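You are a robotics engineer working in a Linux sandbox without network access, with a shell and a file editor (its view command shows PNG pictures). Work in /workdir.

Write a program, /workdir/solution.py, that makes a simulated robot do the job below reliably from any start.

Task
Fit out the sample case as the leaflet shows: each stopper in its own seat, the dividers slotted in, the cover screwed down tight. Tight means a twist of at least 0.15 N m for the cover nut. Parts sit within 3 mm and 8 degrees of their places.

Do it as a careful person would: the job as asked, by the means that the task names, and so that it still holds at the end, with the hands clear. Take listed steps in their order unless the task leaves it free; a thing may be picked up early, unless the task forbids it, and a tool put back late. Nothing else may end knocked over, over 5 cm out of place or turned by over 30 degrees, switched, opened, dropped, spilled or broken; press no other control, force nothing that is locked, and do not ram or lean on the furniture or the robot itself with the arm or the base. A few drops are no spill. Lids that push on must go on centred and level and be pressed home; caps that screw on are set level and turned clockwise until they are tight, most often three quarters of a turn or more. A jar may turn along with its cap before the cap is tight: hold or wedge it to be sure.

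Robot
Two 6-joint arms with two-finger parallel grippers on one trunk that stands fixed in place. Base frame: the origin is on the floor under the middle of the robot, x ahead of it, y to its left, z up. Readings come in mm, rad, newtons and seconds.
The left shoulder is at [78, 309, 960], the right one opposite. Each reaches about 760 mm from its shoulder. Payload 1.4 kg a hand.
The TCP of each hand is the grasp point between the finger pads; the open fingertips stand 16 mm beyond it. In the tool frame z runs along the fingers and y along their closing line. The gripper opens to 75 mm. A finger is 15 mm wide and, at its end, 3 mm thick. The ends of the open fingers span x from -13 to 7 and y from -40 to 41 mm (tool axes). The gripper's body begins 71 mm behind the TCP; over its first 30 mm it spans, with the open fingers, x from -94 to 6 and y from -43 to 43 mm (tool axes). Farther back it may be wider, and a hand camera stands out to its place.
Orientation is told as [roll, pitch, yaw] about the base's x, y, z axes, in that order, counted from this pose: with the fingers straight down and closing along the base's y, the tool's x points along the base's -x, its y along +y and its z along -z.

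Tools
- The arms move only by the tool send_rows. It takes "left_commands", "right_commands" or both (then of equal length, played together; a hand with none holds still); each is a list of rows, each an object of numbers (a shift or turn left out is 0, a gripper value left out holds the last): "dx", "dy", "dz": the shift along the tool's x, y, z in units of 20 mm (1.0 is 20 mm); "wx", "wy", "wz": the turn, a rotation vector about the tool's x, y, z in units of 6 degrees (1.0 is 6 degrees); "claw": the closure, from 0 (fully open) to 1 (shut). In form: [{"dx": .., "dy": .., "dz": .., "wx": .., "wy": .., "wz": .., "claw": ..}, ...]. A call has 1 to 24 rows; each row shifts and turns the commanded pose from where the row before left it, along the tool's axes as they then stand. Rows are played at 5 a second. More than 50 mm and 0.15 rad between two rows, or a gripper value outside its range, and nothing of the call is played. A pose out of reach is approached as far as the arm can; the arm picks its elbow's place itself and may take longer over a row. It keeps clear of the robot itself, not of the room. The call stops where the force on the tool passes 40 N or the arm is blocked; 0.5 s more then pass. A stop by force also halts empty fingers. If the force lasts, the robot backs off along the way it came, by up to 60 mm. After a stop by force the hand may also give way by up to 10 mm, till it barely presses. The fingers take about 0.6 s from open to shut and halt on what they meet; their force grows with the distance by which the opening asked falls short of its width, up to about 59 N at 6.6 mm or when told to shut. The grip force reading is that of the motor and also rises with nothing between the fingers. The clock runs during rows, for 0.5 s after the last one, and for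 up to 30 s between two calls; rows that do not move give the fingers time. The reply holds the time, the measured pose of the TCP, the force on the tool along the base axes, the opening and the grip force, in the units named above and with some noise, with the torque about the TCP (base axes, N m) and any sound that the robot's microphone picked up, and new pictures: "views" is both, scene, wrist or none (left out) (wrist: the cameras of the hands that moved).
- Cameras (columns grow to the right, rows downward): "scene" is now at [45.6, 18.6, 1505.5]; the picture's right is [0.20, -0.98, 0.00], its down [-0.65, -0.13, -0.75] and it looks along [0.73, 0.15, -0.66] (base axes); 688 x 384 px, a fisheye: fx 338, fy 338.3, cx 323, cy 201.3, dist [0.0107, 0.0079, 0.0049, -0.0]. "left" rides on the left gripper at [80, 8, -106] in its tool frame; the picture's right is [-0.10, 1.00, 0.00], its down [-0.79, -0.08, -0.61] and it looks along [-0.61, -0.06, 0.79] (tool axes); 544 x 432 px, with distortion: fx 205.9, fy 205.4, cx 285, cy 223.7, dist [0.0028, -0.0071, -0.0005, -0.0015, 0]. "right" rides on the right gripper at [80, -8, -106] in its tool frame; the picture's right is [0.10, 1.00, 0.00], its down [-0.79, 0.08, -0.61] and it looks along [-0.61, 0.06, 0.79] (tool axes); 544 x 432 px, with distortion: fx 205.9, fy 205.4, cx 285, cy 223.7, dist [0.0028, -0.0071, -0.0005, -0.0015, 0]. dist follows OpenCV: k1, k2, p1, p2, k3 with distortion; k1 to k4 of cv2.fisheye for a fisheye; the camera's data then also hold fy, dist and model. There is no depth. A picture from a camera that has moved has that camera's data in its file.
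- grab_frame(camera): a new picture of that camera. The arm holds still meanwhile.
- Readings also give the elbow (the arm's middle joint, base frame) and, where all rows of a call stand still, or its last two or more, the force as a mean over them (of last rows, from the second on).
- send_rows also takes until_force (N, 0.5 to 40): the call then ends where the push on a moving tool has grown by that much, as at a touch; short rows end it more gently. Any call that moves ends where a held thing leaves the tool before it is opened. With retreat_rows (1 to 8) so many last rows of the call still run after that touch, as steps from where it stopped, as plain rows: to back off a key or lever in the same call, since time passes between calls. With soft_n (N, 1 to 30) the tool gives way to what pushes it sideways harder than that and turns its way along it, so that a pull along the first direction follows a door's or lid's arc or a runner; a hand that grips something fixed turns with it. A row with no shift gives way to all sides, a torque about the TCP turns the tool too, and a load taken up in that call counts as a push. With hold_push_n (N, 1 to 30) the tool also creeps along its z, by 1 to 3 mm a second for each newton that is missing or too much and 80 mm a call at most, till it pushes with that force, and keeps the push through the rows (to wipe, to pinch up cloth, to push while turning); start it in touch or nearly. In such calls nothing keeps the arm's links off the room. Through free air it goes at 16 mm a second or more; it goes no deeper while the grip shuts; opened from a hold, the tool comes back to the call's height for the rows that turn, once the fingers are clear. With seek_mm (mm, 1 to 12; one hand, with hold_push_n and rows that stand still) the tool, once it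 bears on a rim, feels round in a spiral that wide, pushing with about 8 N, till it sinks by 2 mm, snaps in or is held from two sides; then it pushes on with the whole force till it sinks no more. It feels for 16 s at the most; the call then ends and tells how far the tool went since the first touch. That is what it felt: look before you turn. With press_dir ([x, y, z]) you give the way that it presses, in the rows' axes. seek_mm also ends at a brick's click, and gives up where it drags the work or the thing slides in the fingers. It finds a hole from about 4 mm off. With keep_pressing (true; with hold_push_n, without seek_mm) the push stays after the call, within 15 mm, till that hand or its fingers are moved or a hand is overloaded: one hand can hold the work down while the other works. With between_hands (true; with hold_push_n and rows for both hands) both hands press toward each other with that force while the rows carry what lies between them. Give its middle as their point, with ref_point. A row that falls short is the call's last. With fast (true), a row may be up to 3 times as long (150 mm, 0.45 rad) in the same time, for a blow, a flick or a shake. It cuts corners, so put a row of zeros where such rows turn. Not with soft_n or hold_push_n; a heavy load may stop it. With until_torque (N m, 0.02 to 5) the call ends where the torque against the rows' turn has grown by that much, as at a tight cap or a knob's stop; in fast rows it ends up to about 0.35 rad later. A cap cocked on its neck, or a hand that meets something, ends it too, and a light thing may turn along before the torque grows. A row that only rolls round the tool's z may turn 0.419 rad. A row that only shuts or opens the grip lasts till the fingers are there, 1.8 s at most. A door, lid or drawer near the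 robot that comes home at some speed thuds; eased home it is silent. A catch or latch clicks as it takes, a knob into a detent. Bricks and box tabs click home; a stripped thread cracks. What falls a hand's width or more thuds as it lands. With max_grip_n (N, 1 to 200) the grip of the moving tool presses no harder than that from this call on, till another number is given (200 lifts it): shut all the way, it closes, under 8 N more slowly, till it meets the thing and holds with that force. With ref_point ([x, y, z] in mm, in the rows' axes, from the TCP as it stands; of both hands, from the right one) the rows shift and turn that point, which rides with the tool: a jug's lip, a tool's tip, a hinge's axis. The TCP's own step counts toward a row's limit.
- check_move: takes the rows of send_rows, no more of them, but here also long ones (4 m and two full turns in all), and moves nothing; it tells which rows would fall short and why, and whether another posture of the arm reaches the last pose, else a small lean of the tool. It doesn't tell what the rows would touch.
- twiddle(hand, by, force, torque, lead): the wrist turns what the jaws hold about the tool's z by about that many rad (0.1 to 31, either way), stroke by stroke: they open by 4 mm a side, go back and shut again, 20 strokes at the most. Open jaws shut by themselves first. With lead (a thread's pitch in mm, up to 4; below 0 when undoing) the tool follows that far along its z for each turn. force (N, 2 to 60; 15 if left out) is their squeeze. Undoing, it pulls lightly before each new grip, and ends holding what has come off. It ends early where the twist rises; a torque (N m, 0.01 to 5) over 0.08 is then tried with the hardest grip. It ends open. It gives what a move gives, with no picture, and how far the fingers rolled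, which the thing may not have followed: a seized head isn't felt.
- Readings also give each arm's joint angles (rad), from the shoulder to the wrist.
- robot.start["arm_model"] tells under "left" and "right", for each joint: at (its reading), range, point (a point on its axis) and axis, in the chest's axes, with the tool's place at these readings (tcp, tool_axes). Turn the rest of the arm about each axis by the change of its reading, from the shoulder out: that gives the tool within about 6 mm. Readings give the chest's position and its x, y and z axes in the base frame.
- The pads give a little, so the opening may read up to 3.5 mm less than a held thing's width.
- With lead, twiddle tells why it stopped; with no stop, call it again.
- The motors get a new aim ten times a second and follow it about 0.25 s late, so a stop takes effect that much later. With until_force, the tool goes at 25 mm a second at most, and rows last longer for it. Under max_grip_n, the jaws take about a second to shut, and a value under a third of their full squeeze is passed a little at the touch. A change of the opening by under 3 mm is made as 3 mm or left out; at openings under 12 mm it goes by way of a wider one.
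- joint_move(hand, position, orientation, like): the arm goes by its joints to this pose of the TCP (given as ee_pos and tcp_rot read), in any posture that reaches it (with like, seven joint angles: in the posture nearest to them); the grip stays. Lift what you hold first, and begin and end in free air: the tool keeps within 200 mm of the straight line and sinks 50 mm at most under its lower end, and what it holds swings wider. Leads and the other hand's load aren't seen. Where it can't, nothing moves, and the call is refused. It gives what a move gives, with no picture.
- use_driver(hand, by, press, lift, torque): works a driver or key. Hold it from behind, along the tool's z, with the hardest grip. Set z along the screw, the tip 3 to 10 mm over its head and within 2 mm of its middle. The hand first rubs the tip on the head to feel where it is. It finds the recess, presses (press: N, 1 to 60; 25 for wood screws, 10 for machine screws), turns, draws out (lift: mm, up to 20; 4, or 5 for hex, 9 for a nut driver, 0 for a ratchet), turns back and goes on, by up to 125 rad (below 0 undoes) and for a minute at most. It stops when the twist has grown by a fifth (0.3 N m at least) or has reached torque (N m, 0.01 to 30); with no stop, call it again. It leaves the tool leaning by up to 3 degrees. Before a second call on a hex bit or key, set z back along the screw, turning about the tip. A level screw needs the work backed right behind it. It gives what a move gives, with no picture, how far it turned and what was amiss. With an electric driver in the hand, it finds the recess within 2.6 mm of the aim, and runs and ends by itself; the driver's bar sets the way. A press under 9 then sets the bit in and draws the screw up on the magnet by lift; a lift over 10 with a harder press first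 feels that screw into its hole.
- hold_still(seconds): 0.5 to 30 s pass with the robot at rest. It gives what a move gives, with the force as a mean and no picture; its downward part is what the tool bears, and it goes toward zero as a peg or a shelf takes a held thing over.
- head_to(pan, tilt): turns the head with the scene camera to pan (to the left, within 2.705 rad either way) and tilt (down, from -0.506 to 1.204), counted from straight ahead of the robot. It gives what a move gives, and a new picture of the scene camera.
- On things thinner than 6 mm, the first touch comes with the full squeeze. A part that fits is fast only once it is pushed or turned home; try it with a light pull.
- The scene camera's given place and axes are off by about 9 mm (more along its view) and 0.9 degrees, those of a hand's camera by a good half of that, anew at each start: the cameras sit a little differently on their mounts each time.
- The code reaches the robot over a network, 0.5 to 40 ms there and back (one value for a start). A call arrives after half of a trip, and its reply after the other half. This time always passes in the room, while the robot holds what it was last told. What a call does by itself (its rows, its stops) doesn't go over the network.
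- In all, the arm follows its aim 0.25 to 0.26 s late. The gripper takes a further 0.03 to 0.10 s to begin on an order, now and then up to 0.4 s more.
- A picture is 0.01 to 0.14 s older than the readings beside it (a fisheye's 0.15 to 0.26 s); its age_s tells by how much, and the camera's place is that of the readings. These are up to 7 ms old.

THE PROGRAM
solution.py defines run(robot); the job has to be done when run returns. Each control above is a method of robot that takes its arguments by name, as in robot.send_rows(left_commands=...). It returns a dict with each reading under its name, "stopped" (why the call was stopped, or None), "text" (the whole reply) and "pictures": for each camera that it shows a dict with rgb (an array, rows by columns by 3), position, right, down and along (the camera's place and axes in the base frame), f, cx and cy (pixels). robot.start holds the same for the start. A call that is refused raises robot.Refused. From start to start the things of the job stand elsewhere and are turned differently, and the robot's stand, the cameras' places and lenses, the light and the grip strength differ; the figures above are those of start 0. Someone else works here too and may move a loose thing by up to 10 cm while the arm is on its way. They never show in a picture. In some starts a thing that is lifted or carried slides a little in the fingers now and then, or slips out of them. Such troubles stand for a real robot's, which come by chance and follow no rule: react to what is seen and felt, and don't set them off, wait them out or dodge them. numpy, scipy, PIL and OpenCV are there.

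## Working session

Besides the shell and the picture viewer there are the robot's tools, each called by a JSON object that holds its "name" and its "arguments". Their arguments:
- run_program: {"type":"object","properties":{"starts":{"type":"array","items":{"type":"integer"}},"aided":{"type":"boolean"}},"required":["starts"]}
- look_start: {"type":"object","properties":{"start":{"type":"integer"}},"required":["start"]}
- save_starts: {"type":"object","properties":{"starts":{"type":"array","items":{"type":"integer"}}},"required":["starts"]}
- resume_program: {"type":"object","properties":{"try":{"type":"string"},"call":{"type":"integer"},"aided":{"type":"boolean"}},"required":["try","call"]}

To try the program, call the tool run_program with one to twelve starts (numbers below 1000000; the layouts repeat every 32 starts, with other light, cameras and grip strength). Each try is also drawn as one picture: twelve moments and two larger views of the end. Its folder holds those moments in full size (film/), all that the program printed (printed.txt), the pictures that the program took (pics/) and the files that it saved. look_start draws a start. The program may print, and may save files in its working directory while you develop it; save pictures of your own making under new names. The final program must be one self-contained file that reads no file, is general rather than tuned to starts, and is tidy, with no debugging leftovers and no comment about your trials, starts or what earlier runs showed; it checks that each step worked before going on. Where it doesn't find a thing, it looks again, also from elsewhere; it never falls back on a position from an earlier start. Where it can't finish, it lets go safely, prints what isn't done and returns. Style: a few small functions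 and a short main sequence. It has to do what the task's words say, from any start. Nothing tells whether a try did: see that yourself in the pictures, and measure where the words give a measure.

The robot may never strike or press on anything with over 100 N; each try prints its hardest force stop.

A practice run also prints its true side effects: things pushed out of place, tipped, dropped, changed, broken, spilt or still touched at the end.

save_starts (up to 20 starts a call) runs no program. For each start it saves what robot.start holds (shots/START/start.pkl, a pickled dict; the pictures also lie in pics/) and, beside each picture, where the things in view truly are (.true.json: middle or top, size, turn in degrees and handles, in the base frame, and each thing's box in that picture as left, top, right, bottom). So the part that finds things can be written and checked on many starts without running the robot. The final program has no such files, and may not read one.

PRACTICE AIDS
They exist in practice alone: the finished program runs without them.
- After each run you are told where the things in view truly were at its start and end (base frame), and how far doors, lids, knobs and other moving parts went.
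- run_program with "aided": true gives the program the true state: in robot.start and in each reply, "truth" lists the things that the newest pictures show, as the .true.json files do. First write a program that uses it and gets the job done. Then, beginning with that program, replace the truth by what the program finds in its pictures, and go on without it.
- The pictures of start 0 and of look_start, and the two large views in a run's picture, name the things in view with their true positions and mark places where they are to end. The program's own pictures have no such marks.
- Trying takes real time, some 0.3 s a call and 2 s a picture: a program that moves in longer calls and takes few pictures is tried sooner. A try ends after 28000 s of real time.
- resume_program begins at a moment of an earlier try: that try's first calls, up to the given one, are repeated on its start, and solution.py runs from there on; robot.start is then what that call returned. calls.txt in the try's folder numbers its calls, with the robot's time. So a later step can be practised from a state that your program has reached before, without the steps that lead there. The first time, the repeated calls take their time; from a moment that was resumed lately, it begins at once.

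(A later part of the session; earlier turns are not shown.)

```bash
cd /workdir && sed -n 700,990p src/60_steps.py
```

```text
            take(bench, arm, plate, hand, 40, 11, width)
            plate.astray = True
            arm.glide(arm.above(arm.pose, 45), step=5)
            if bench.observe_held(arm, plate) and 33 < arm.opening < 39:
                hand_over(bench, arm, plate)
            arm, plate.local = bench.holder(plate), plate.local @ flat(0, 0, 0, 180 * (inv(plate.local)[1, 3] > 0))
            _, along, up = put(inv(plate.local), (0, 0, 16))
            plate.astray = not (arm.opening < 6 and plate.pose[2, 2] > 0.95 and abs(along + plate.hold) < 12 and 18 < up < 33)
            if not plate.astray:
                return arm.jaws(0)
            set_down(bench, arm, plate, spare_places(bench, arm, plate))
        else:
            rake_free(bench, plate)
        bench.look_again(plate)
    raise Trouble(f"the {plate.name} can't be picked up")


def slot_in(bench, arm, plate, seat, helper):
    """Sets the divider's toe into its slot, pushes it to the slot's back and sweeps the heel into the other slot.
    Tells how far it stays above the floor."""
    toe, heel = ends = np.array([[0, plate.half, 0], [0, -plate.half, 0]])
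    depth = WALL - FLOOR
    sunk = lambda: depth - heights(plate, ends)
    ahead = lambda: put(inv(bench.case.pose @ seat), plate.place)[1]
    state = lambda tag: log(" " + tag, *(put(inv(bench.case.pose @ seat) @ plate.pose, ends) - ends - depth * UP).round(1))  # DEV

    def sweep(goal, pivot, done, push=0.0):
        log(" B" if push else " A")  # DEV
        for aside in (0, 4, -4, 7, -7, 0):
            if done():
                return True
            carry(bench, arm, plate, goal @ tipped(pivot, 0, 0, 0, aside), step=2.5, push=push)
            state("s")  # DEV
        return done()

    def seen_sunk():
        bench.observe(arm, bench.case)
        bench.observe_across(helper, plate)
        state("SEEN"); log(" ", bench.case.place[:2].round(1))  # DEV
        return sunk().min()

    for short, aside in [(2, 0), (2, 0), (4, 2), (4, -2), (6, 0), (3, 3.5), (3, -3.5), (1, 0)]:
        log("try", arm.reply["t"])  # DEV
        pose = lambda sunk, ahead, tip: seat @ tipped(toe, depth - sunk, ahead, tip) @ tipped(heel, 0, 0, 0, aside * (tip > 0))
        carry(bench, arm, plate, pose(-9, -short, 10))
        arm.lower(*aim(bench, arm, plate, pose(0.5, -short, 10), ends, 1.0, helper=helper), 4.5)
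        state("low")  # DEV
        if sweep(pose(6, -2.5 - short, 10), heel, lambda: sunk()[0] > 3) and sweep(pose(5, 3, 10), heel, lambda: ahead() > -0.7) \
                and sweep(pose(8, 3, 6), toe, lambda: sunk()[1] > 3.5, 1.2) and seen_sunk() > 2.5:
            carry(bench, arm, plate, pose(14, 0, 0), pose(depth + 3, 0, 0), step=4)
            if (reached := seen_sunk()) > depth - 14:
                return depth - reached
    raise Trouble(f"the {plate.name} doesn't go into its slots")


def press_home(bench, arm, plate):
    if abs(press_on(bench, arm, plate, plate.pose @ tips_at((0, -12, 37), 90, 25), 3) + 1) > 3.5:
        raise Trouble(f"the {plate.name} isn't level with the case's rim")


def put_divider(bench, plate):
    if plate.base is bench.case:
        return press_home(bench, bench.right if plate.local[1, 1] > -0.5 else bench.left, plate)
    if plate.base in bench.racks:
        unrack(bench, plate)
    elif not bench.holder(plate):
        recover(bench, plate)
    arm = bench.holder(plate)
    helper = bench.other(arm)
    seat = flat(0, 0, FLOOR, 90 - 90 * arm.sign) if plate is bench.long_divider \
        else flat(0, SLOTS[::-1][bench.short_dividers.index(plate)], FLOOR, -90)
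    away = -np.sign(put(inv(bench.case.pose @ seat), helper.base)[0])
    helper.rest()
    bring(bench, arm, plate, moved(seat, 60 * UP))
    helper.jaws(75)
    helper.travel(bench.case.pose @ seat @ tool(((0.85 * plate.half - 240) * away, plate.half / 2 - 40, 92), 90 - 78 * away, 28))
    proud = slot_in(bench, arm, plate, seat, helper)
    let_go(arm, plate, bench.case, 8)
    plate.local = seat
    arm.glide(arm.above(arm.pose, 25), step=5)
    if proud > 2.5:
        press_home(bench, arm, plate)


# ---------------------------------------------------------------- the cover and its nuts

def put_cover(bench, cover):
    """The cover hides the case from the hand that holds it, so the other hand watches both."""
    arm, helper, case = bench.left, bench.right, bench.case
    face(arm, cover)
    grips = [tips_at((0, 0, 7), 90, lean) for lean in range(10, 44, 3)]
    grip = max(grips, key=lambda G: min(0.4, *(arm.room(moved(T @ G, 40 * UP)) for T in (cover.pose, case.pose @ cover.seat))))
    log("cover", grip[:3, 2], arm.reply["t"])  # DEV
    take(bench, arm, cover, cover.pose @ grip, 45, 24)
    arm.travel(moved(case.pose @ cover.seat @ inv(cover.local), 36 * UP))
    bench.observe_held(arm, cover)
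    helper.jaws(75)
    helper.travel(case.pose @ tool((0, -198, 135), 26, 12))
    enter(bench, arm, cover, cover.seat, [(x, y, 0) for x, y in STUDS], STUD_TOP - WALL, 1.3, helper=helper)
    helper.rest()
    arm.glide(bench.working_place @ inv(case.pose) @ arm.pose, step=4, push=2)
    case.at(upright(cover) @ inv(cover.seat) @ frame((TABLE + WALL - cover.place[2]) * UP))
    let_go(arm, cover, case)
    cover.bodies, cover.local = make_cover("haze").bodies, cover.seat
    arm.travel(arm.over(case.place + [-60, 60, 110], 15))
    view = arm.view()
    bench.align(view, arm, {case: case.doubt(3)}, [case, *bench.studs], good=FAIR)
    bench.align(view, arm, {cover: spread((1, 1, 3), 0.5)}, sway=STEADY, good=FAIR)
    log(" cover on", cover.match, cover.local[:3, 3], case.place, case.yaw)  # DEV
    if norm((cover.local - cover.seat)[:3, 3]) > 6:
        raise Trouble("the cover doesn't lie on the case")
    cover.local = cover.seat
    case.bodies.append(block((-72, 72), (-152, 152), (FLOOR, WALL - 1), "haze", trust=0))       # closed, it counts as solid


def azimuth(arm, nut):
    """How far the upright hand is turned, counted from the line between the shoulder and the nut."""
    return (heading(-arm.pose[:3, 0]) - heading(nut.place - arm.base) + 180) % 360 - 180


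def set_nut_on(bench, arm, nut, stud):
    """Feels the stud's top with the nut held off centre, and then lowers the nut well past that height."""
    take_small(bench, nut, partial(nut_grip, most=8), 15, 17)
    yaw = heading(stud.place - arm.base) - heading(-arm.pose[:3, 0]) + nut.yaw - bench.case.yaw
    top = flat(*stud.local[:2, 3], STUD_TOP, yaw)
    back, aside = (top @ inv(nut.local))[:3, :2].T
    inland = arm.over(put(bench.case.pose, (105, -225 * arm.sign, 50)))     # from here a nut that falls stays on the table
    arm.travel(inland, lowest_way(bench, arm, nut, inland), step=20)
    bring(bench, arm, nut, moved(top, 14 * UP + 4.5 * aside), TABLE + 95)
    felt = arm.lower(*aim(bench, arm, nut, moved(top, 4.5 * aside), [(0, 0, 0)], 0.7), 6)
    log(" W felt", felt)  # DEV
    seat = moved(top, (felt - 3.6) * UP - 0.8 * back)       # lowering draws the hand back a little
    enter(bench, arm, nut, seat, [(0, 0, 0)], 4, 0.7)
    if not bench.observe_held(arm, nut) or askew(nut, nut.pose) > 12 or nut.place[2] > TABLE + STUD_TOP + felt - 0.8:
        log(" cocked", nut.match, askew(nut, nut.pose), put(inv(stud.pose), nut.place))  # DEV
        raise Trouble("the nut has given way in the fingers")
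    log(" W level", (put(inv(stud.pose), nut.place) - (STUD_TOP - WALL + felt) * UP).round(1))  # DEV
    nut.on(stud, flat(0, 0, THREAD))


def twist_nut(arm, nut, degrees, step, torque):
    """Turns the gripped nut clockwise. Tells whether it went all the way without that much torque."""
    grip, start = inv(nut.pose) @ arm.pose, azimuth(arm, nut)
    path = [arm.solve(nut.pose @ T @ grip) for T in turns(np.linspace(0, -degrees, int(degrees / step) + 2)[1:])]
    try:
        arm.follow(np.array(path), push=2, until_torque=torque)
        return True
    except Trouble as why:
        if "torque" not in str(why):
            raise
        return False
    finally:
        nut.local[2, 3] = max(nut.local[2, 3] - PITCH * (start - azimuth(arm, nut)) / 360, SHEET)
        log(" t%.0f:%.2f" % (start - azimuth(arm, nut), arm.reply[arm.side + "_moment"][2]))  # DEV


def grip_nut(bench, arm, nut, side, force):
    """Opens, swings back over the nut, and grips it anew."""
    hand = lambda side, height: tips_at(nut.place + height * UP, heading(nut.place - arm.base) + side, 0)
    arm.relax()
    arm.jaws(48)
    if norm(arm.pose[:3, 3] - nut.place) > 50:
        arm.travel(hand(0, 25))
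    sides = np.linspace(azimuth(arm, nut), side, int(abs(side - azimuth(arm, nut)) / 7.9) + 2)
    arm.follow(np.array([arm.solve(hand(s, 12)) for s in sides] + [arm.solve(hand(side, height)) for height in (8, 4)]))
    if bench.align(arm.view(), arm, {bench.case: on_table(2, 0)}, [nut], STEADY):
        arm.poise(hand(side, 3.5), TIPS, 2.2, tilt=2)
        arm.jaws(0, force)
        arm.relax()
    if abs(arm.opening - nut.width + 1) > 3:
        if nut.local[2, 3] > THREAD - PITCH:        # the thread may not have caught it
            nut.on(None)
        raise Trouble("the nut isn't level on its stud")


def tighten(bench, arm, nut, friction):
    """Turns a snug nut on by small steps. Tells whether the twist has risen well above what is asked for."""
    grip_nut(bench, arm, nut, 50, 200)
    for degrees in (13, 3, 3, 3, 3, 3, 4, 4, 4, 4):
        if not twist_nut(arm, nut, degrees, 2, 0.3) or arm.reply[arm.side + "_moment"][2] - friction > TIGHT + 0.09:
            return True
    return arm.reply[arm.side + "_moment"][2] - friction > TIGHT + 0.03


def screw_nut(bench, nut):
    """Runs a nut down its stud with a light grip, stroke by stroke, and tightens it with a hard one."""
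    arm, stud = nut_arm(bench, nut), bench.studs[bench.nuts.index(nut)]
    *aside, height = put(inv(stud.pose), nut.centre) - nut.middle
    if nut.astray and norm(aside) < 3 and height > SHEET + 1.5 and abs(nut.pose[2, 2]) > 0.98:       # the thread holds it up
        nut.on(stud, flat(0, 0, min(height, THREAD))).astray = False
    bench.other(arm).rest()
    log("nut", arm.side, arm.reply["t"])  # DEV
    if nut.base is stud:
        grip_nut(bench, arm, nut, 102, 15)
    else:
        set_nut_on(bench, arm, nut, stud)
    frictions = []
    for _ in range(16):
        if twist_nut(arm, nut, azimuth(arm, nut) + 102, 7.9, 0.06):
            frictions.append(arm.reply[arm.side + "_moment"][2])
        elif tighten(bench, arm, nut, np.median([0.06, *frictions])):
            if nut.local[2, 3] > THREAD - 3 * PITCH:
                raise Trouble("the nut jams high on its stud")
            let_go(arm, nut, stud, 22)
            nut.local[2, 3] = SHEET
            return arm.glide(arm.above(arm.pose, 30))
        grip_nut(bench, arm, nut, 102, 15)
    if len(frictions) == 16:        # it spins freely, so it has slid past the thread
        nut.on(None)
    raise Trouble("the nut doesn't get tight")


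# ---------------------------------------------------------------- the job

def free_hands(bench, for_good=False):
    """Notes what has fallen out of the fingers, and sets down what they hold. A well held divider is kept."""
    for arm in sorted(bench.arms, key=lambda arm: bool(bench.held(arm))):
        arm.read(bench.robot.hold_still(seconds=0.5))
        thing = bench.held(arm)
        if thing and arm.opening < thing.width / 2:
            print(f"The {thing.name} has fallen out of the fingers.")
            thing.on(None).at(flat(*thing.place[:2], TABLE, thing.yaw))
        if not bench.held(arm):
            arm.jaws(arm.opening + 12)
        elif thing not in bench.dividers or thing.astray or for_good:
            places = spare_places(bench, arm, thing)
            bench.other(arm).rest()
            arm.rest(laden=True)
            bench.observe_held(arm, thing)
            set_down(bench, arm, thing, places)


def insist(bench, step, *things):
    """Does a step; after trouble it finds the things anew and starts the step again. Tells whether it got done."""
    for attempt in range(8):
        try:
            if attempt:
                free_hands(bench)
                if attempt == 4 and step is put_divider and not bench.holder(*things):
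                    things[0].on(None)
                if step is not Bench.survey:
                    bench.look_again(bench.case, *{t.base for t in things} & {bench.tray, *bench.racks}, *things)
            step(bench, *things)
            return True
        except (Trouble, bench.robot.Refused, ValueError, IndexError, cv2.error) as why:
            print(f"Trouble: {why}.")
            log("TROUBLE", why, max(arm.reply["t"] for arm in bench.arms)); trouble(bench)  # DEV
    return False


def leave_safely(bench):
    with suppress(Trouble, bench.robot.Refused):
        free_hands(bench, for_good=True)
        for arm in bench.arms:
            arm.rest()


def plan(bench):
    """The steps, each with its name and what it handles."""
    return [("the things found", Bench.survey),
            *(("a nut set aside", park_nut, nut) for nut in bench.nuts),
            ("the case drawn near", draw_case),
            *((f"the {stopper.name} seated", put_stopper, stopper) for stopper in bench.stoppers),
            *((f"the {stopper.name} checked", check_stopper, stopper) for stopper in bench.stoppers),
            ("the long divider slotted in", put_divider, bench.long_divider),
            ("the long rack turned back", turn_back, bench.long_rack),
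            *(("a short divider slotted in", put_divider, plate) for plate in bench.short_dividers[::-1]),
            ("the short rack turned back", turn_back, bench.short_rack),
            *((f"the {stopper.name} checked again", check_stopper, stopper) for stopper in bench.stoppers),
            ("the cover laid on", put_cover, bench.cover),
            *(("a nut screwed tight", screw_nut, nut) for nut in bench.nuts),
            ("the case pushed back", return_case)]


def run(robot):
    bench = Bench(robot)
    undone = plan(bench)
    for name, step, *things in plan(bench):
        if insist(bench, step, *things):
            undone.remove((name, step, *things))
        elif step not in (turn_back, screw_nut):
            break
    leave_safely(bench)
    print("Not done: " + "; ".join(name for name, *_ in undone) if undone else "The case is fitted out and its cover is screwed down.")
```

```bash
cd /workdir && cat src/40_motion.py; cat dev/m.py
```

```text
# ---------------------------------------------------------------- moving an arm with soft, sticky joints

LAG = np.array([4.5, 21, 14, 11, 9, 8]) / 1000      # how far a sliding joint trails its command
BIAS = np.array([0, -2, -2, -2, 0, 0]) / 1000       # the command that leaves a joint unloaded
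STICK = np.array([10, 27, 17, 13, 10, 12]) / 1000   # the short pulse that just makes a joint slip
STIFFNESS = np.array([80, 80, 80, 10, 10, 10]) * 1000.0
CLEAR = TABLE + 115                                 # the height at which a hand passes over everything
LEFTMOST = 590                                      # beyond this, shelving stands close beside the table
BULK = np.array([*product((-94, 9), (-68, 68), (-55, -240)), *product([102], (-27, 27), [-115]), *product([0], (-40, 40), [16])])


class Arm(Linkage):
    """The hand is truly at drift @ fk(q + offsets) @ tip, and its camera at hand @ eye."""

    def __init__(self, robot, side):
        super().__init__(side)
        self.robot, self.hand = robot, Thing("hand", [])
        self.offsets, self.tip, self.drift = np.zeros(6), np.eye(4), np.eye(4)
        self.stick, self.q, self.backlash = np.array([STICK, STICK]), np.zeros(6), np.zeros(6)
        self.read(robot.start)
        self.eye = inv(self.reading) @ View(robot.start["pictures"][side]).pose
        self.sync()

    pose = property(lambda self: self.hand.pose)

    def true(self, q):
        return self.drift @ self.fk(q + self.backlash + self.offsets) @ self.tip

    def solve(self, T):
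        return self.ik(inv(self.drift) @ T @ inv(self.tip)) - self.offsets - self.backlash

    def room(self, T):
        """How far a pose leaves the joints from their limits (rad), or the hand from the shelving (100 mm)."""
        return min(self.slack(self.solve(T)), (LEFTMOST - put(T, BULK)[:, 1].max()) / 100)

    def facing(self, p, lean, roll=0.0):
        return tool(p, heading(p - self.base), lean, self.sign * roll)

    def over(self, p, lean=0, roll=0.0, ahead=0.0):
        """The hand at p, or that far behind it, leaning outward by at least that much and by as much as it takes to reach."""
        poses = [self.facing(p, more, roll) @ frame((0, 0, -ahead)) for more in range(lean, 58, 2)]
        return next((T for T in poses if self.room(T) > 0.2), poses[-1])

    def lifted(self, T, mm):
        """The pose raised by the shoulder alone, which takes no more reach."""
        return self.true(self.solve(T) - [0, mm / norm(T[:2, 3] - self.base[:2]), 0, 0, 0, 0])

    def above(self, T, mm):
        """The pose raised straight up, if that is within reach."""
        return max(moved(T, mm * UP), self.lifted(T, mm), key=lambda P: min(self.room(P), 0.15))

    def read(self, reply):
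        R = Rotation.from_euler("xyz", reply[self.side + "_tcp_rot"]).as_matrix() @ DOWN
        self.reading, self.opening = frame(reply[self.side + "_ee_pos"], R), reply[self.side + "_grip_width"]
        before, self.q, self.reply = self.q, self.ik(self.reading), reply
        self.backlash[0] = np.clip(self.backlash[0] + before[0] - self.q[0], -0.0025, 0.0025)
        self.hand.at(self.true(self.q)).bodies = hand_bodies(round(self.opening, 1))

    def view(self):
        return View(self.robot.grab_frame(camera=self.side)["pictures"][self.side], self.pose @ self.eye)

    def sync(self):
        """Makes the commanded pose known, by commanding the present one outright."""
        self.aim = self.reading
        rpy = Rotation.from_matrix(self.aim[:3, :3] @ DOWN).as_euler("xyz")
        with suppress(self.robot.Refused):
            self.read(self.robot.joint_move(hand=self.side, position=self.aim[:3, 3].tolist(), orientation=rpy.tolist()))

    def send(self, rows, **options):
        for k in range(0, len(rows), 24):
            self.read(self.robot.send_rows(**{self.side + "_commands": rows[k:k + 24]}, **options))
            if self.reply["stopped"]:
                why = self.reply["stopped"]
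                log(" WHY", why[:110], self.reply[self.side + "_moment"][2])  # DEV
                self.sync()
                raise Trouble(f"the {self.side} arm was stopped: {why}")

    def play(self, commands, **options):
        """Plays joint commands, one a row."""
        rows = []
        for q in commands:
            start, goal = self.aim, self.fk(np.clip(q, LOW - 0.05, HIGH + 0.03))
            whole = inv(start) @ goal
            n = int(max(norm(whole[:3, 3]) / 48, norm(angle(whole)) / 0.14)) + 1
            for k in range(n):
                pose = between(start, goal, (k + 1) / n)
                step, self.aim = inv(self.aim) @ pose, pose
                values = np.r_[step[:3, 3] / 20, np.degrees(angle(step)) / 6].tolist()
                rows.append(dict(zip(("dx", "dy", "dz", "wx", "wy", "wz"), values)))
        self.send(rows, **options)

    def jaws(self, opening, force=200):
        self.send([{"claw": float(np.clip(1 - opening / 75, 0, 1))}], max_grip_n=force)

    def follow(self, path, push=0.0, **options):
        """Follows joint angles, commanding ahead by what friction holds back, and pushing down with that force."""
        way = np.clip(np.diff(np.vstack([self.q, path]), axis=0) / 0.004, -1, 1)
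        commands = list(path + BIAS + way * LAG - [self.jacobian(q)[2] * push / STIFFNESS for q in path])
        self.play(commands + commands[-1:], **options)

    def line(self, goals, step):
        path, start = [], self.pose
        for goal in goals:
            whole = inv(start) @ goal
            n = int(max(norm(whole[:3, 3]), 300 * norm(angle(whole))) / step) + 1
            path += [self.solve(between(start, goal, (k + 1) / n)) for k in range(n)]
            start = goal

    def glide(self, *goals, step=15.0, **options):
        path = self.line(goals, step)
        if min(map(self.slack, path)) < min(self.slack(self.q), 0) - 0.03:
            raise Trouble(f"the {self.side} arm can't reach {goals[-1][:3, 3].round()}")
        self.follow(path, **options)
        if norm((self.pose - goals[-1])[:3, 3]) > 50:
            raise Trouble(f"the {self.side} arm is held up")

    def raised(self, T, z):
        """The pose lifted to at least that height, and leant outward and drawn in if it takes that."""
        rise, outward = max(z - T[2, 3], 0), flat(0, 0, 0, heading(T[:3, 3] - self.base))
        poses = [frame(T[:3, 3] + rise * UP - 100 * lean * outward[:3, 0], turn(-lean * outward[:3, 1]) @ T[:3, :3])
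                 for lean in np.arange(0, 0.4, 0.02)]
        return next((P for P in poses if self.room(P) > 0.02), self.lifted(T, rise))

    def travel(self, goal, clear=CLEAR, step=35.0):
        """Goes up, across and down."""
        self.drift = np.eye(4)
        self.sync()
        start, end = self.raised(self.pose, clear), self.raised(goal, clear)
        ways = [(start, end)] + [[self.raised(self.true(q), clear) for q in np.linspace(self.solve(T), self.solve(end), 12)]
                                 for T in (start, self.lifted(self.pose, max(clear - self.pose[2, 3], 0) + 30))]
        across = max(ways, key=lambda way: min(0, *map(self.slack, self.line(way, step))))
        self.glide(*across, goal, step=step)

    def rest(self, laden=False):
        """Moves the hand out of the way. A laden one stays over the table and keeps its lean."""
        x, y, lean = (440, 450, np.degrees(np.arccos(min(-self.pose[2, 2], 0.97)))) if laden else (300, 480, 10)
        goal = self.facing(np.array([x, -y * self.sign, 950]), lean)
        if norm(goal[:3, 3] - self.pose[:3, 3]) > 40:
            self.travel(goal, CLEAR + 50 if laden else TABLE + 100)

    def landing(self, goal, marks, joints):
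        """Where the marks (points that ride with the hand) would land if only these joints moved:
        the joint angles, the sideways miss in mm and the tilt in degrees."""
        q = self.q.copy()
        for _ in range(4):
            T = self.true(q)
            J = np.array([self.jacobian(q + self.offsets, p) for p in put(T, marks)])
            miss, tilt = put(goal, marks) - put(T, marks), angle(goal @ inv(T))
            rows = np.vstack([*J[:, :2], *0.2 * J[:, 2:3], 30 * J[:, 2].mean(0), 15 * J[0, 3:]])
            wants = np.r_[miss[:, :2].ravel(), 0.2 * miss[:, 2], 30 * miss[:, 2].mean(), 15 * tilt]
            q[joints] += np.linalg.lstsq(rows[:, joints], wants)[0]
        return q, norm(miss[:, :2], axis=1).max(), np.degrees(norm(tilt))

    def nudge(self, change):
        """Moves joints a little by a short pulse, and learns how much of it their friction takes."""
        start, way, size = self.q, np.sign(change), np.abs(change)
        side = (way > 0).astype(int), range(6)
        pulse = start + BIAS + way * (self.stick[side] + size + np.minimum(size * [0.6, 0, 0.2, 0.6, 0.6, 0.6], 0.007))
        self.play([pulse, pulse, start + BIAS + change])
        short = way * np.clip(start + change - self.q, -0.006, 0.006)
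        self.stick[side] = np.clip(self.stick[side] + 0.5 * short, 0.4 * STICK, 2 * STICK)
        log("    nudge", change * 1000, (self.q - start) * 1000)  # DEV

    def height(self, goal, marks):
        return (put(self.pose, marks) - put(goal, marks))[:, 2].mean()

    def poise(self, goal, marks, within, above=0.0, tilt=1.2):
        """Sets the hand that far above the goal, such that lowering the shoulder alone lands the marks on it."""
        play = max(within, 1.2) + 0.25 * above
        levers = np.array([500, 500, 500, 240, 170, 44 + norm(marks, axis=1).max()])
        lowest = np.inf
        for count in range(16):
            _, miss, lean = self.landing(goal, marks, [1])
            lowest = min(lowest, self.height(goal, marks))
            log("   poise %.2f %.2f h %.1f" % (miss, lean, self.height(goal, marks)))  # DEV
            if miss < within and lean < 1.5 * tilt and abs(self.height(goal, marks) - above) < play:
                return True
            if count > 5 and lowest > above + play + 5:
                break
            q, miss, lean = self.landing(goal, marks, [1, 3, 4, 5])
            if miss > 0.6 * within or lean > tilt:
                q = self.solve(goal)
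            change = q - self.q - [0, above / norm(goal[:2, 3] - self.base[:2]), 0, 0, 0, 0]
            self.nudge(change * (np.abs(change) * levers > [0.7, 0.7 * play, 2, 0.4 * within, 0.3 * within, 0.3 * within]))
        self.stick = np.array([STICK, STICK])
        return False

    def lower(self, goal, marks, beyond=0.0):
        """Lowers the shoulder alone to that far beyond the goal. Tells how high above the goal the marks stay."""
        q, start = self.landing(moved(goal, -beyond * UP), marks, [1])[0], self.q
        steps = int(abs(q[1] - start[1]) / 0.008) + 1
        way = np.sign(q - start) * (LAG + STICK) / 2
        self.play([start + (q - start) * min(k / steps, 1) + way + BIAS for k in range(1, steps + 2)])
        return self.height(goal, marks)

    def press(self, force, point):
        """Bears down on what lies under the point."""
        load = self.jacobian(self.q + self.offsets, point)[2] * -force / STIFFNESS
        push = self.q + BIAS + [0, LAG[1], 0, 0, 0, 0]
        self.play([push + load * share for share in (0.3, 0.7, 1, 1)])

    def relax(self):
        self.play([self.q + BIAS])
import sys,cv2,numpy as np
# m.py run cols scale [x0,y0,x1,y1] n n n...
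run,cols,sc=sys.argv[1],int(sys.argv[2]),float(sys.argv[3]); a=sys.argv[4:]; box=None
import glob
run=sorted(glob.glob('/workdir/runs/'+run+'*'))[0]
if ',' in a[0]: box=[int(x) for x in a[0].split(',')]; a=a[1:]
ims=[]
for n in a:
    im=cv2.imread(f'{run}/f{int(n):03d}.jpg')
    if box: im=im[box[1]:box[3],box[0]:box[2]]
    im=cv2.resize(im,None,fx=sc,fy=sc,interpolation=cv2.INTER_AREA if sc<1 else cv2.INTER_CUBIC); cv2.putText(im,n,(3,14),0,0.5,(0,255,255),1); ims.append(im)
H=max(i.shape[0] for i in ims);W=max(i.shape[1] for i in ims)
ims=[cv2.copyMakeBorder(i,0,H-i.shape[0],0,W-i.shape[1],0) for i in ims]
while len(ims)%cols: ims.append(ims[0]*0)
cv2.imwrite('/workdir/tmp/a.png',np.vstack([np.hstack(ims[i:i+cols]) for i in range(0,len(ims),cols)]))
```

```bash
cd /workdir && ls runs/064_start168/pics | grep png | grep scene | tr '\n' ' '; echo; cat runs/064_start168/pics/009_scene.json | head -40 | tr -d '\n ' ; echo; grep -v -E "send_rows|grab_frame|joint_move" runs/064_start168/calls.txt | tr '\n' ';'
```

```text
000_scene.png 003_scene.png 009_scene.png 080_scene.png 081_scene.png 105_scene.png 1188_scene.png 129_scene.png 1373_scene.png 1572_scene.png 168_scene.png 1772_scene.png 1943_scene.png 194_scene.png 2109_scene.png 2256_scene.png 851_scene.png 
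{"position":[37.4,0.1,1489.9],"right":[0.0012,-1.0,0.0],"down":[-0.784,-0.001,-0.6207],"along":[0.6207,0.0008,-0.784],"f":338.0,"cx":323.0,"cy":201.3,"fy":338.3,"dist":[0.0107,0.0079,0.0049,-0.0],"model":"fisheye","age_s":0.252}
3 2.8 s head_to;792 1042.1 s hold_still;794 1043.9 s hold_still;1122 1476.3 s hold_still;1124 1478.1 s hold_still;1305 1706.0 s hold_still;1307 1707.8 s hold_still;1502 1956.8 s hold_still;1504 1958.5 s hold_still;1700 2223.9 s hold_still;1702 2225.7 s hold_still;1870 2453.3 s hold_still;1872 2455.1 s hold_still;2035 2683.0 s hold_still;2037 2684.8 s hold_still;2181 2885.4 s hold_still;2183 2887.2 s hold_still;2369 3134.3 s hold_still;2371 3136.0 s hold_still;
```

```bash
cd /workdir && cat src/50_bench.py
```

```text
# ---------------------------------------------------------------- knowing where things are

FAIR, GOOD, FINE = 0.42, 0.55, 0.74                 # how well an outline matches
SWAY = spread((0, 0, 1.5), (0.3, 0.3, 0))           # how far a calibrated hand may be off in height and tilt
STEADY = np.zeros(6)
IN_CLIPS = spread((0.1, 2, 0), (0, 2, 0))           # how a divider sits in its rack


class Bench:
    """The robot, and what it knows of the things on the table."""

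    def __init__(self, robot):
        self.robot, self.left, self.right = robot, Arm(robot, "left"), Arm(robot, "right")
        self.arms = self.left, self.right
        self.table, self.tray, self.cover = make_table(), make_tray(), make_cover()
        self.long_rack = make_rack("long rack", (18, 70), 60, (0,))
        self.short_rack = make_rack("short rack", (72, 55), 45, RACK_PLACES)
        self.stoppers = [t.on(self.tray, t.home) for t in make_stoppers()]
        self.case = make_case(self.stoppers)
        self.long_divider = make_long_divider().on(self.long_rack, flat(0, 0, BOARD), IN_CLIPS)
        self.short_dividers = [make_short_divider().on(self.short_rack, flat(x, 0, BOARD), IN_CLIPS) for x in RACK_PLACES]
        self.studs = [make_stud().on(self.case, flat(x, y, WALL)) for x, y in STUDS]
        self.nuts = [make_nut() for _ in STUDS]
        self.small_things, self.dividers = self.stoppers + self.nuts, [self.long_divider, *self.short_dividers]
        self.parts, self.racks = [*self.small_things, *self.dividers, self.cover], (self.long_rack, self.short_rack)
        self.things, self.sights, self.scene_pose = [], [], None

    def group(self, thing):
        return [t for t in self.things if t.rides(thing)]

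    def in_view(self, arm):
        return self.things + [self.left.hand, self.right.hand] if arm else self.things

    def plays(self, base):
        return {t: t.play for t in self.group(base) if t.play is not None}

    def other(self, arm):
        return self.left if arm is self.right else self.right

    def nearest(self, place):
        return min((arm for arm in self.arms if not self.held(arm)), key=lambda arm: norm(place[:2] - arm.base[:2]))

    def held(self, arm):
        return next((t for t in self.things if t.base is arm.hand), None)

    def holder(self, thing):
        return next((arm for arm in self.arms if thing.base is arm.hand), None)

    def scene(self):
        for arm in self.arms:
            arm.rest(bool(self.held(arm)))
        return View(self.robot.grab_frame(camera="scene")["pictures"]["scene"], self.scene_pose)

    def align(self, view, arm, loose, wanted=None, sway=SWAY, starts=(None,), widths=(1, 3), good=GOOD, enough=FINE):
        """Fits the loose things to the picture, from several starts and ever more widely until it matches well.
        Keeps the best fit and tells its match, if that is good enough."""
        things = self.in_view(arm)
        wanted = wanted or [t for t in self.things if any(map(t.rides, loose))]
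        state = lambda: (view.pose, [(t.local, t.seen, t.match) for t in things])

        def restore(camera, rest):
            view.pose = camera
            for thing, own in zip(things, rest):
                thing.local, thing.seen, thing.match = own

        before = state()
        best, kept = good, None
        for start, width in product(starts, widths):
            restore(*before)
            if start is not None:
                next(iter(loose)).at(start)
            match = fit(view, things, {t: s * width for t, s in loose.items()}, wanted, arm and arm.hand, sway)
            show(view, things, wanted, match)  # DEV
            if match > best:
                best, kept = match, state()
            if match > max(enough, good):
                break
        if best < 0.62: restore(*before); dump(self, view, arm, loose, wanted, sway)  # DEV
        restore(*kept or before)
        if arm:
            arm.drift = arm.pose @ inv(arm.true(arm.q)) @ arm.drift
        return best if kept else 0

    def search(self, view, arm, thing, centre, half, yaws, z=TABLE, sway=SWAY, good=GOOD):
        """Looks for a thing in an area of a picture."""
        found = [best for best, *_ in spot(view, self.in_view(arm), thing, centre, half, turns(yaws), z, count=3)]
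        log("  spot", thing.name, np.array([gain for gain, _ in found]))  # DEV
        return self.align(view, arm, {thing: thing.doubt(4)}, sway=sway, starts=[pose for _, pose in found], good=good)

    def close_view(self, place):
        """Pictures of a place from three sides, by the nearest free hand."""
        arm, views = self.nearest(place), []
        self.other(arm).rest()
        arm.jaws(75)
        for roll in (-85, 0, 85):
            pose = arm.raised(arm.over(np.array([place[0], min(place[1], LEFTMOST - 130), CLEAR]), 4, roll) @ frame((30, 0, 0)), 0)
            if arm.room(pose) > 0:
                arm.travel(pose)
                views.append(arm.view())
        return Views(views or [self.scene()])

    def find(self, thing, centre, half, yaws, scene):
        """Looks for a thing on the table: from the head, and if need be from a hand."""
        if not (self.search(scene, None, thing, centre, half, yaws, sway=STEADY, good=FAIR if thing is self.case else 0.5)
                or self.search(self.close_view(np.array(centre)), None, thing, centre, half, yaws, sway=STEADY)):
            raise Trouble(f"the {thing.name} isn't to be seen")

    def clearance(self, thing):
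        """How high a thing is above what lies under its middle. A large one may lean, and counts from the table."""
        drops = [body.hit(put(inv(t.pose), thing.centre), -t.pose[2:3, :3])[0]
                 for t in (self.case, self.tray, self.cover) for body in t.bodies if body.trust and thing in self.small_things]
        return put(thing.pose, thing.corners)[:, 2].min() - max(thing.centre[2] - min(drops, default=np.inf), TABLE)

    def pick_out(self, view, thing, place):
        """The best match for a part near a place, however it lies, and its pose."""
        near = lambda t: np.all(np.abs(put(inv(t.pose), place)[:2]) < t.corners[:, :2].max(0) + thing.corners.max() + 40)
        bases = list(filter(near, (self.case, self.tray, *self.racks)))
        landmarks = bases or [min(self.case, self.tray, key=lambda t: norm(t.place - place))]
        for base in landmarks:
            self.align(view, None, {base: base.doubt(3)} | self.plays(base), sway=STEADY, good=FAIR)
        for part in view.parts:
            self.align(part, None, {}, self.group(landmarks[0]), spread(2, 0.4), enough=0.65)
        others, best = [t.centre for t in self.parts if t is not thing], (0, None)
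        loose, least = {thing: spread(4, 9 - 9 * thing.spin)}, GOOD if thing in self.small_things else FAIR
        found = [options for z in (0, 10, 24, 46)[:1 + 3 * len(bases)]
                 for options in spot(view, self.things, thing, place, 80, stances(thing), TABLE + z, count=3)]
        for options in sorted(found, key=lambda options: -options[0][0])[:6]:
            starts = [T for rank, (gain, T) in enumerate(options) if gain > -0.1 and (rank < 4 or abs(T[2, :3] @ thing.spin) > 0.5)]
            if seen := self.align(view, None, loose, sway=STEADY, starts=starts, widths=[1], good=0.25, enough=1):
                propped = any(t.gap(put(thing.pose, thing.corners) + 7 * UP) < 4 for t in self.things[1:] if t is not thing)
                if thing.round and propped and FAIR < seen < 0.8:
                    starts = [frame(thing.centre, turn(0.6 * T[:3, 0])) @ moved(thing.pose, -thing.centre) for T in turns(range(0, 360, 60))]
                    seen = self.align(view, None, loose, sway=STEADY, starts=starts, widths=[1], good=seen + 0.07, enough=1) or seen
                seen = self.align(view, None, loose, sway=STEADY, widths=(0.4, 0.8), good=seen) or seen
            log("  gain", options[0][0], seen, thing.place, thing.pose[:3, :3] @ thing.axis) if seen > least else None  # DEV
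            if seen > max(best[0], least) and thing.seen > 25 and self.clearance(thing) > -6 and norm(others - thing.centre, axis=1).min() > 12:
                best = seen, thing.pose
            if best[0] > 0.8:
                break
        return best

    def tell_edge(self, view, plate):
        """Tells from its notches which way round a divider lies."""
        def contrast(part, pose):
            points = put(pose, plate.notches + np.outer((-6, 0, 6), (0, 1, 0))[:, None])
            before, notch, behind = part.sample(part.tones, part.pixels(points))
            return np.minimum(norm(notch - before, axis=1), norm(notch - behind, axis=1)) @ part.shows(points[1])

        plate.at(max(plate.pose, plate.pose @ frame(2 * plate.middle, DOWN), key=lambda T: sum(contrast(part, T) for part in view.parts)))

    def tell_side(self, view, nut):
        """Tells from the height of its dark hole which side of a nut is up."""
        over = frame(2 * nut.bodies[-1].middle, DOWN)
        pose, heights = nut.pose if nut.pose[2, 2] > 0 else nut.pose @ over, []
        bore = np.arange(5, 20, 0.25)[:, None, None] * UP + [2 * T[:3, 0] for T in turns(range(0, 360, 45))]
        for part in view.parts:
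            self.align(part, None, {nut.at(pose): spread(3, 0)}, sway=STEADY)
            heights.append(bore[part.sample(part.tones, part.pixels(put(nut.pose, bore)))[..., 0].mean(1).argmin(), 0, 2])
        nut.at(pose @ over if np.median(heights) > 11.6 else pose)

    def find_part(self, thing, scene):
        """Looks closely for a part: wherever the head sees its like, and where it was. Gives the pictures."""
        last, best = thing.on(None).place.copy(), (0, None, None)
        hints = [top for top, *_ in spot(scene, self.things, thing, (590, 0), (240, 590), stances(thing), TABLE + 4, count=4)]
        hints = sorted(((gain - norm(T[:3, 3] - last) / 2000, *put(T, thing.middle)) for gain, T in hints), reverse=True)
        log("  hints", *np.array(hints)[:, :3])  # DEV
        thing.astray = True
        for place in np.insert(np.array(hints)[:, 1:], int(hints[0][0] > 0.1), last, 0):
            view = self.close_view(place)
            best = max(best, (*self.pick_out(view, thing, place), view), key=lambda sight: sight[0])
            if best[0] > 0.65:
                break
        seen, pose, view = best
        thing.at(pose if seen else flat(*last))
        if not seen:
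            raise Trouble(f"the {thing.name} isn't to be seen")
        if thing in self.dividers:
            self.tell_edge(view, thing)
        if thing in self.nuts and abs(pose[2, 2]) > 0.7:
            self.tell_side(view, thing)
        if self.clearance(thing) < 3:
            thing.at(moved(thing.pose, -self.clearance(thing) * UP))
        return view

    def look_again(self, *things):
        """Finds things anew that may have been moved or dropped, and what they may have knocked aside."""
        scene = self.scene()
        for thing in things:
            if thing in self.small_things and thing.base not in self.studs or thing in self.parts and not thing.base:
                view = self.find_part(thing, scene)
                near = lambda t: 0 < norm(t.place - thing.place) < thing.corners.max() + 50 and t.base not in self.studs
                for neighbour in filter(near, self.nuts if self.cover.base else self.small_things):
                    if not self.align(view, None, {neighbour: neighbour.doubt(2)}, sway=STEADY, widths=[1], good=FAIR):
                        with suppress(Trouble):
                            self.find_part(neighbour, scene)
            elif not thing.base:
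                with suppress(Trouble):     # what has fallen may hide it; it is looked at again before it is used
                    self.find(thing, thing.place, 130, thing.yaw + np.arange(-45, 46, 5), scene)
            log("  again", thing.name, thing.place, thing.yaw)  # DEV

    def observe_held(self, arm, thing, view=None):
        """Corrects a thing's place in the fingers, where it can slide and tip between the pads."""
        across = np.abs(thing.local[1, :3])
        slip = spread(1.2 - across, 0.3 + across * min(60 / np.abs(thing.corners).max(), 2))
        slip[5] *= not thing.round
        return self.align(view or arm.view(), arm, {thing: slip}, sway=STEADY, widths=(1, 3, 8), good=FAIR)

    def observe_across(self, helper, plate):
        """Corrects the place of the held cover, or a divider's within its own plane, as the other hand sees it against the case."""
        view, slip = helper.view(), spread(1.5, 0.5) if plate is self.cover else spread((0, 1.5, 1.5), (1.2, 0, 0))
        self.align(view, helper, {}, self.group(self.case), spread(2, 0.4), good=FAIR)
        return self.align(view, helper, {plate: slip}, sway=STEADY, good=FAIR)

    def observe(self, arm, thing, mm=2.0, view=None):
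        """Corrects a thing's place, as this arm sees it now, along with what it rides on. Tells by how much."""
        view, before, whole = view or arm.view(), thing.pose, thing.base or thing
        if thing.astray:        # it has been seen from three sides, while this picture may show little of it
            widths = (1, 3) if thing in self.dividers else [1]
            if not (self.align(view, arm, {thing: thing.doubt(mm)}, sway=STEADY, widths=widths) and thing.seen > 15):
                thing.at(before)
            return norm(thing.place - before[:3, 3])
        seen = self.align(view, arm, {whole: whole.doubt(mm)}, good=0.2)
        if seen < GOOD and whole not in self.small_things:
            around = whole.place, 40, whole.yaw + np.arange(-12, 13, 4)
            seen = self.search(view, arm, whole, *around, good=seen + 0.05) or seen
        if plays := self.plays(whole):
            seen = self.align(view, arm, {whole: whole.doubt(1.5)} | plays, good=FAIR) or seen
        elif seen and thing is not whole:
            seen = self.align(view, arm, {thing: thing.doubt(1)}, sway=STEADY)
        if seen < (GOOD if thing in self.small_things else FAIR):
            raise Trouble(f"the {thing.name} isn't where it was")
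        return norm(thing.place - before[:3, 3])

    def gap(self, T, opening, beside):
        """How near the hand in that pose comes to the things beside one."""
        points = put(T, hand_points(round(opening)))
        return min(t.gap(points) for t in self.things if not (t.rides(beside) or self.holder(t)))

    def ease(self, arm, T, opening, beside):
        """How much room a hand pose leaves the joints, and the fingers among the other things."""
        room = min(arm.room(T), arm.room(moved(T, 30 * UP)))
        return room - 99 if room < 0.03 else min(20 * room, 7) + np.interp(self.gap(T, opening, beside), (-15, 0, 5), (-45, 0, 5))

    def roomiest(self, arm, poses, opening, beside):
        return max(poses, key=lambda T: self.ease(arm, T, opening, beside))

    def calibrate(self):
        """Looks at the case from many sides to learn where the hands and their cameras truly are."""
        self.sights = []
        for arm in self.arms:
            arm.jaws(40)
            eyes = []
            for x, y, z, lean, roll in POSTS:
                arm.travel(arm.over(self.case.place + [x, -y * arm.sign, z], lean, roll))
                view, case = arm.view(), self.case.pose
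                sway = spread((0, 0, 8), (2, 2, 0)) / (1 + len(eyes)) ** 0.5
                if self.search(view, arm, self.case, self.case.place, 50, self.case.yaw + np.arange(-9, 10, 3), sway=sway):
                    sight = inv(self.case.pose) @ view.pose
                    fit(view, self.in_view(arm), {arm.hand: spread(6 / (1 + len(eyes)), 0.4)})
                    if arm.hand.match > GOOD:
                        eye = inv(arm.pose) @ view.pose
                        eyes.append(np.r_[eye[:3, 3], angle(eye)])
                        arm.eye = twist(np.median(eyes, 0))
                    self.sights.append((arm, arm.q + arm.backlash, sight))
                    self.case.at(case)
                    scatter = self.adjust()
            if len(eyes) < 3 or scatter > 2:
                raise Trouble(f"the {arm.side} hand's camera doesn't see the case and the fingers steadily")
            log(arm.side, "eyes", len(eyes), np.std(eyes, 0) * [1, 1, 1, 57, 57, 57])  # DEV
            arm.rest()

    def adjust(self):
        """Sets the joint offsets and the case's place so that they explain all sights of the case. Tells how well."""
        start = self.case.pose

        def misses(x):
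            self.case.at(start @ flat(20 * x[0], 20 * x[1], 0, 3 * x[2]))
            for arm, own in zip(self.arms, x[3:].reshape(2, 12)):
                arm.offsets, arm.tip, arm.drift = own[:6] * 0.025, twist(own[6:] * spread(1.5, 0.4)), np.eye(4)
            errors = [inv(arm.true(q - arm.backlash)) @ self.case.pose @ sight @ inv(arm.eye) for arm, q, sight in self.sights]
            errors = np.array([np.r_[E[:3, 3], 250 * angle(E)] for E in errors]).ravel()
            return np.r_[errors / (1 + (errors / 4) ** 2) ** 0.25, x]

        left = misses(least_squares(misses, np.zeros(27), ftol=1e-4).x)[:-27]
        if len(self.sights) % 8 == 0: log("  adjust", left.reshape(-1, 6).std(0), left.std(), self.case.place, self.case.yaw)  # DEV
        return left.std()

    def survey(self):
        """Finds the case, calibrates all three cameras on it, and then finds the rest."""
        self.things, self.scene_pose = [self.table, self.case, *self.studs], None
        self.robot.head_to(pan=0, tilt=0.9)
        self.find(self.case, (585, 0), 160, range(-30, 31, 3), self.scene())
        self.calibrate()
        view, case = self.scene(), self.case.pose
        self.search(view, None, self.case, self.case.place, 50, self.case.yaw + np.arange(-6, 7, 3), sway=STEADY, good=0.3)
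        view.pose = case @ inv(self.case.pose) @ view.pose
        self.case.at(case)
        if not self.align(view, None, {}, [self.case], spread(8, (0.7, 0.7, 1)), good=FAIR):
            raise Trouble("the case isn't to be seen")
        self.scene_pose = view.pose
        for things, *area in [([self.tray, *self.stoppers], (505, -345), 140, range(-40, 41, 4)),
                              ([self.short_rack, *self.short_dividers], (715, -310), 140, range(-60, 61, 6)),
                              ([self.long_rack, self.long_divider], (725, -20), (120, 180), range(-30, 31, 3)),
                              ([self.cover], (625, 315), 150, range(-130, -49, 5)),
                              *(([nut], (470, 0), (110, 240), [0]) for nut in self.nuts)]:
            self.things += things
            self.find(things[0], *area, view)
        for nut, pose in zip(self.nuts, sorted((nut.pose for nut in self.nuts), key=lambda T: -T[1, 3])):
            nut.at(pose)
        self.case.home, self.cover.home = self.case.pose, self.cover.pose


POSTS = [(-60, 130, 170, 20, 0), (-20, 90, 125, 28, 0), (-30, 120, 120, 14, 95), (-40, 50, 115, 22, -95),
         (-140, 60, 120, 0, 0), (-120, 130, 115, 0, -60), (-10, 0, 115, 38, 30), (-110, -50, 120, 20, -30)]
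```

```bash
cd /workdir && cat > dev/p.py <<'EOF'
import sys,cv2,numpy as np,glob
# p.py run cols scale [box] names...   (pics of a run; a-b:side:step ranges)
run,cols,sc=sys.argv[1],int(sys.argv[2]),float(sys.argv[3]); a=sys.argv[4:]; box=None
run=sorted(glob.glob('/workdir/runs/'+run+'*'))[0]
if ',' in a[0]: box=[int(x) for x in a[0].split(',')]; a=a[1:]
allp=sorted(glob.glob(run+'/pics/*.png'),key=lambda p:int(p.split('/')[-1].split('_')[0]))
num=lambda p:int(p.split('/')[-1].split('_')[0])
files=[]
for n in a:
    if ':' in n:
        r,side,*st=n.split(':'); lo,hi=map(int,r.split('-'))
        files+=[p for p in allp if lo<=num(p)<=hi and side in p.split('/')[-1]][::int(st[0]) if st else 1]
    else: files+=[p for p in allp if num(p)==int(n)]
ims=[]
for p in files:
    im=cv2.imread(p)
    if box: im=im[box[1]:box[3],box[0]:box[2]]
    im=cv2.resize(im,None,fx=sc,fy=sc,interpolation=cv2.INTER_AREA if sc<1 else cv2.INTER_CUBIC); cv2.putText(im,p.split('/')[-1][:-4],(3,14),0,0.5,(0,255,255),1); ims.append(im)
H=max(i.shape[0] for i in ims);W=max(i.shape[1] for i in ims)
ims=[cv2.copyMakeBorder(i,0,H-i.shape[0],0,W-i.shape[1],0) for i in ims]
while len(ims)%cols: ims.append(ims[0]*0)
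cv2.imwrite('/workdir/tmp/a.png',np.vstack([np.hstack(ims[i:i+cols]) for i in range(0,len(ims),cols)])); print(len(files))
EOF
python dev/p.py 064_start168 3 1.3 150,110,500,310 800-2400:scene
```

```text
8
```

View /workdir/tmp/a.png

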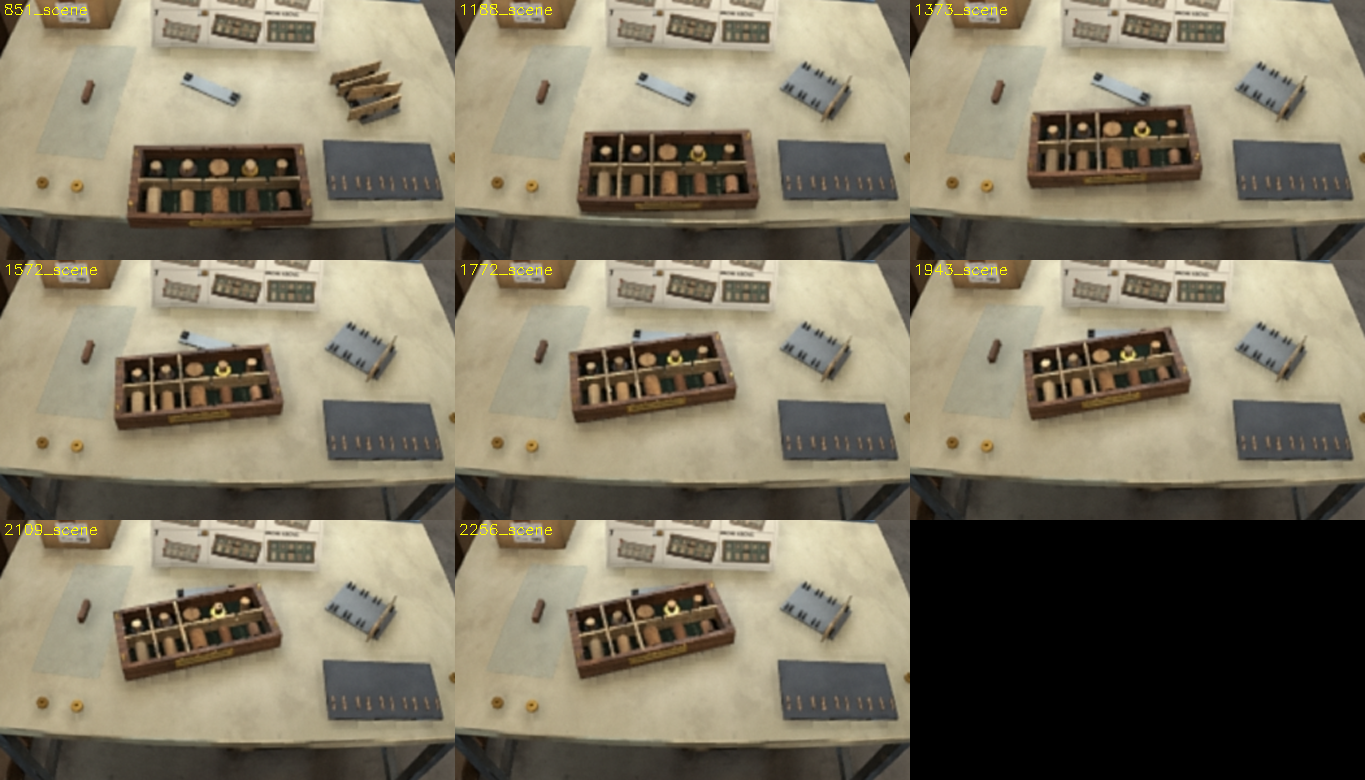

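```bash
cd /workdir && ls runs/064_start168/pics | grep png | sort -n | awk -F_ '$1>=960 && $1<=1190' | sed 's/.png//; s/_right/R/; s/_left/L/' | tr '\n' ' '; python dev/p.py 064_start168 4 0.65 1010-1100:left
```

```text
960R 961L 969R 973R 974L 976R 977L 987R 989R 994R 1001R 1006R 1007L 1013R 1017R 1020R 1029R 1030L 1032R 1033L 1035R 1036L 1044R 1054R 1055L 1059R 1066R 1067L 1069R 1070L 1072R 1073L 1077R 1092R 1093L 1095R 1096L 1098R 1099L 1103R 1113R 1114L 1116R 1118R 1128R 1129L 1132R 1143R 1145R 1162R 1163L 1174R 1179R 1180L 1188_scene 10
```

View /workdir/tmp/a.png

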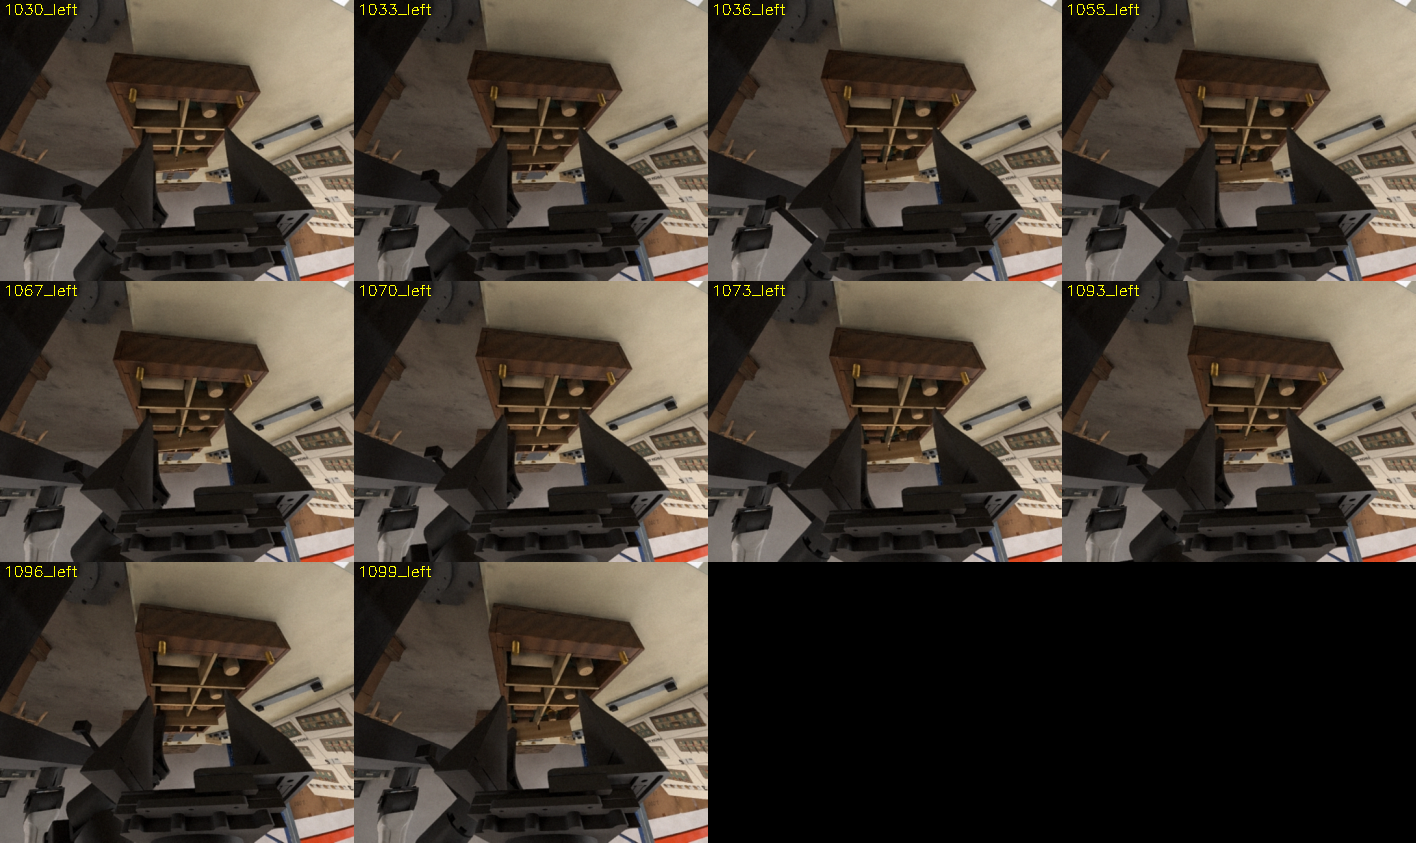

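```bash
cd /workdir && python dev/p.py 064_start168 4 1.3 140,60,410,330 1017-1100:right
```

```text
15
```

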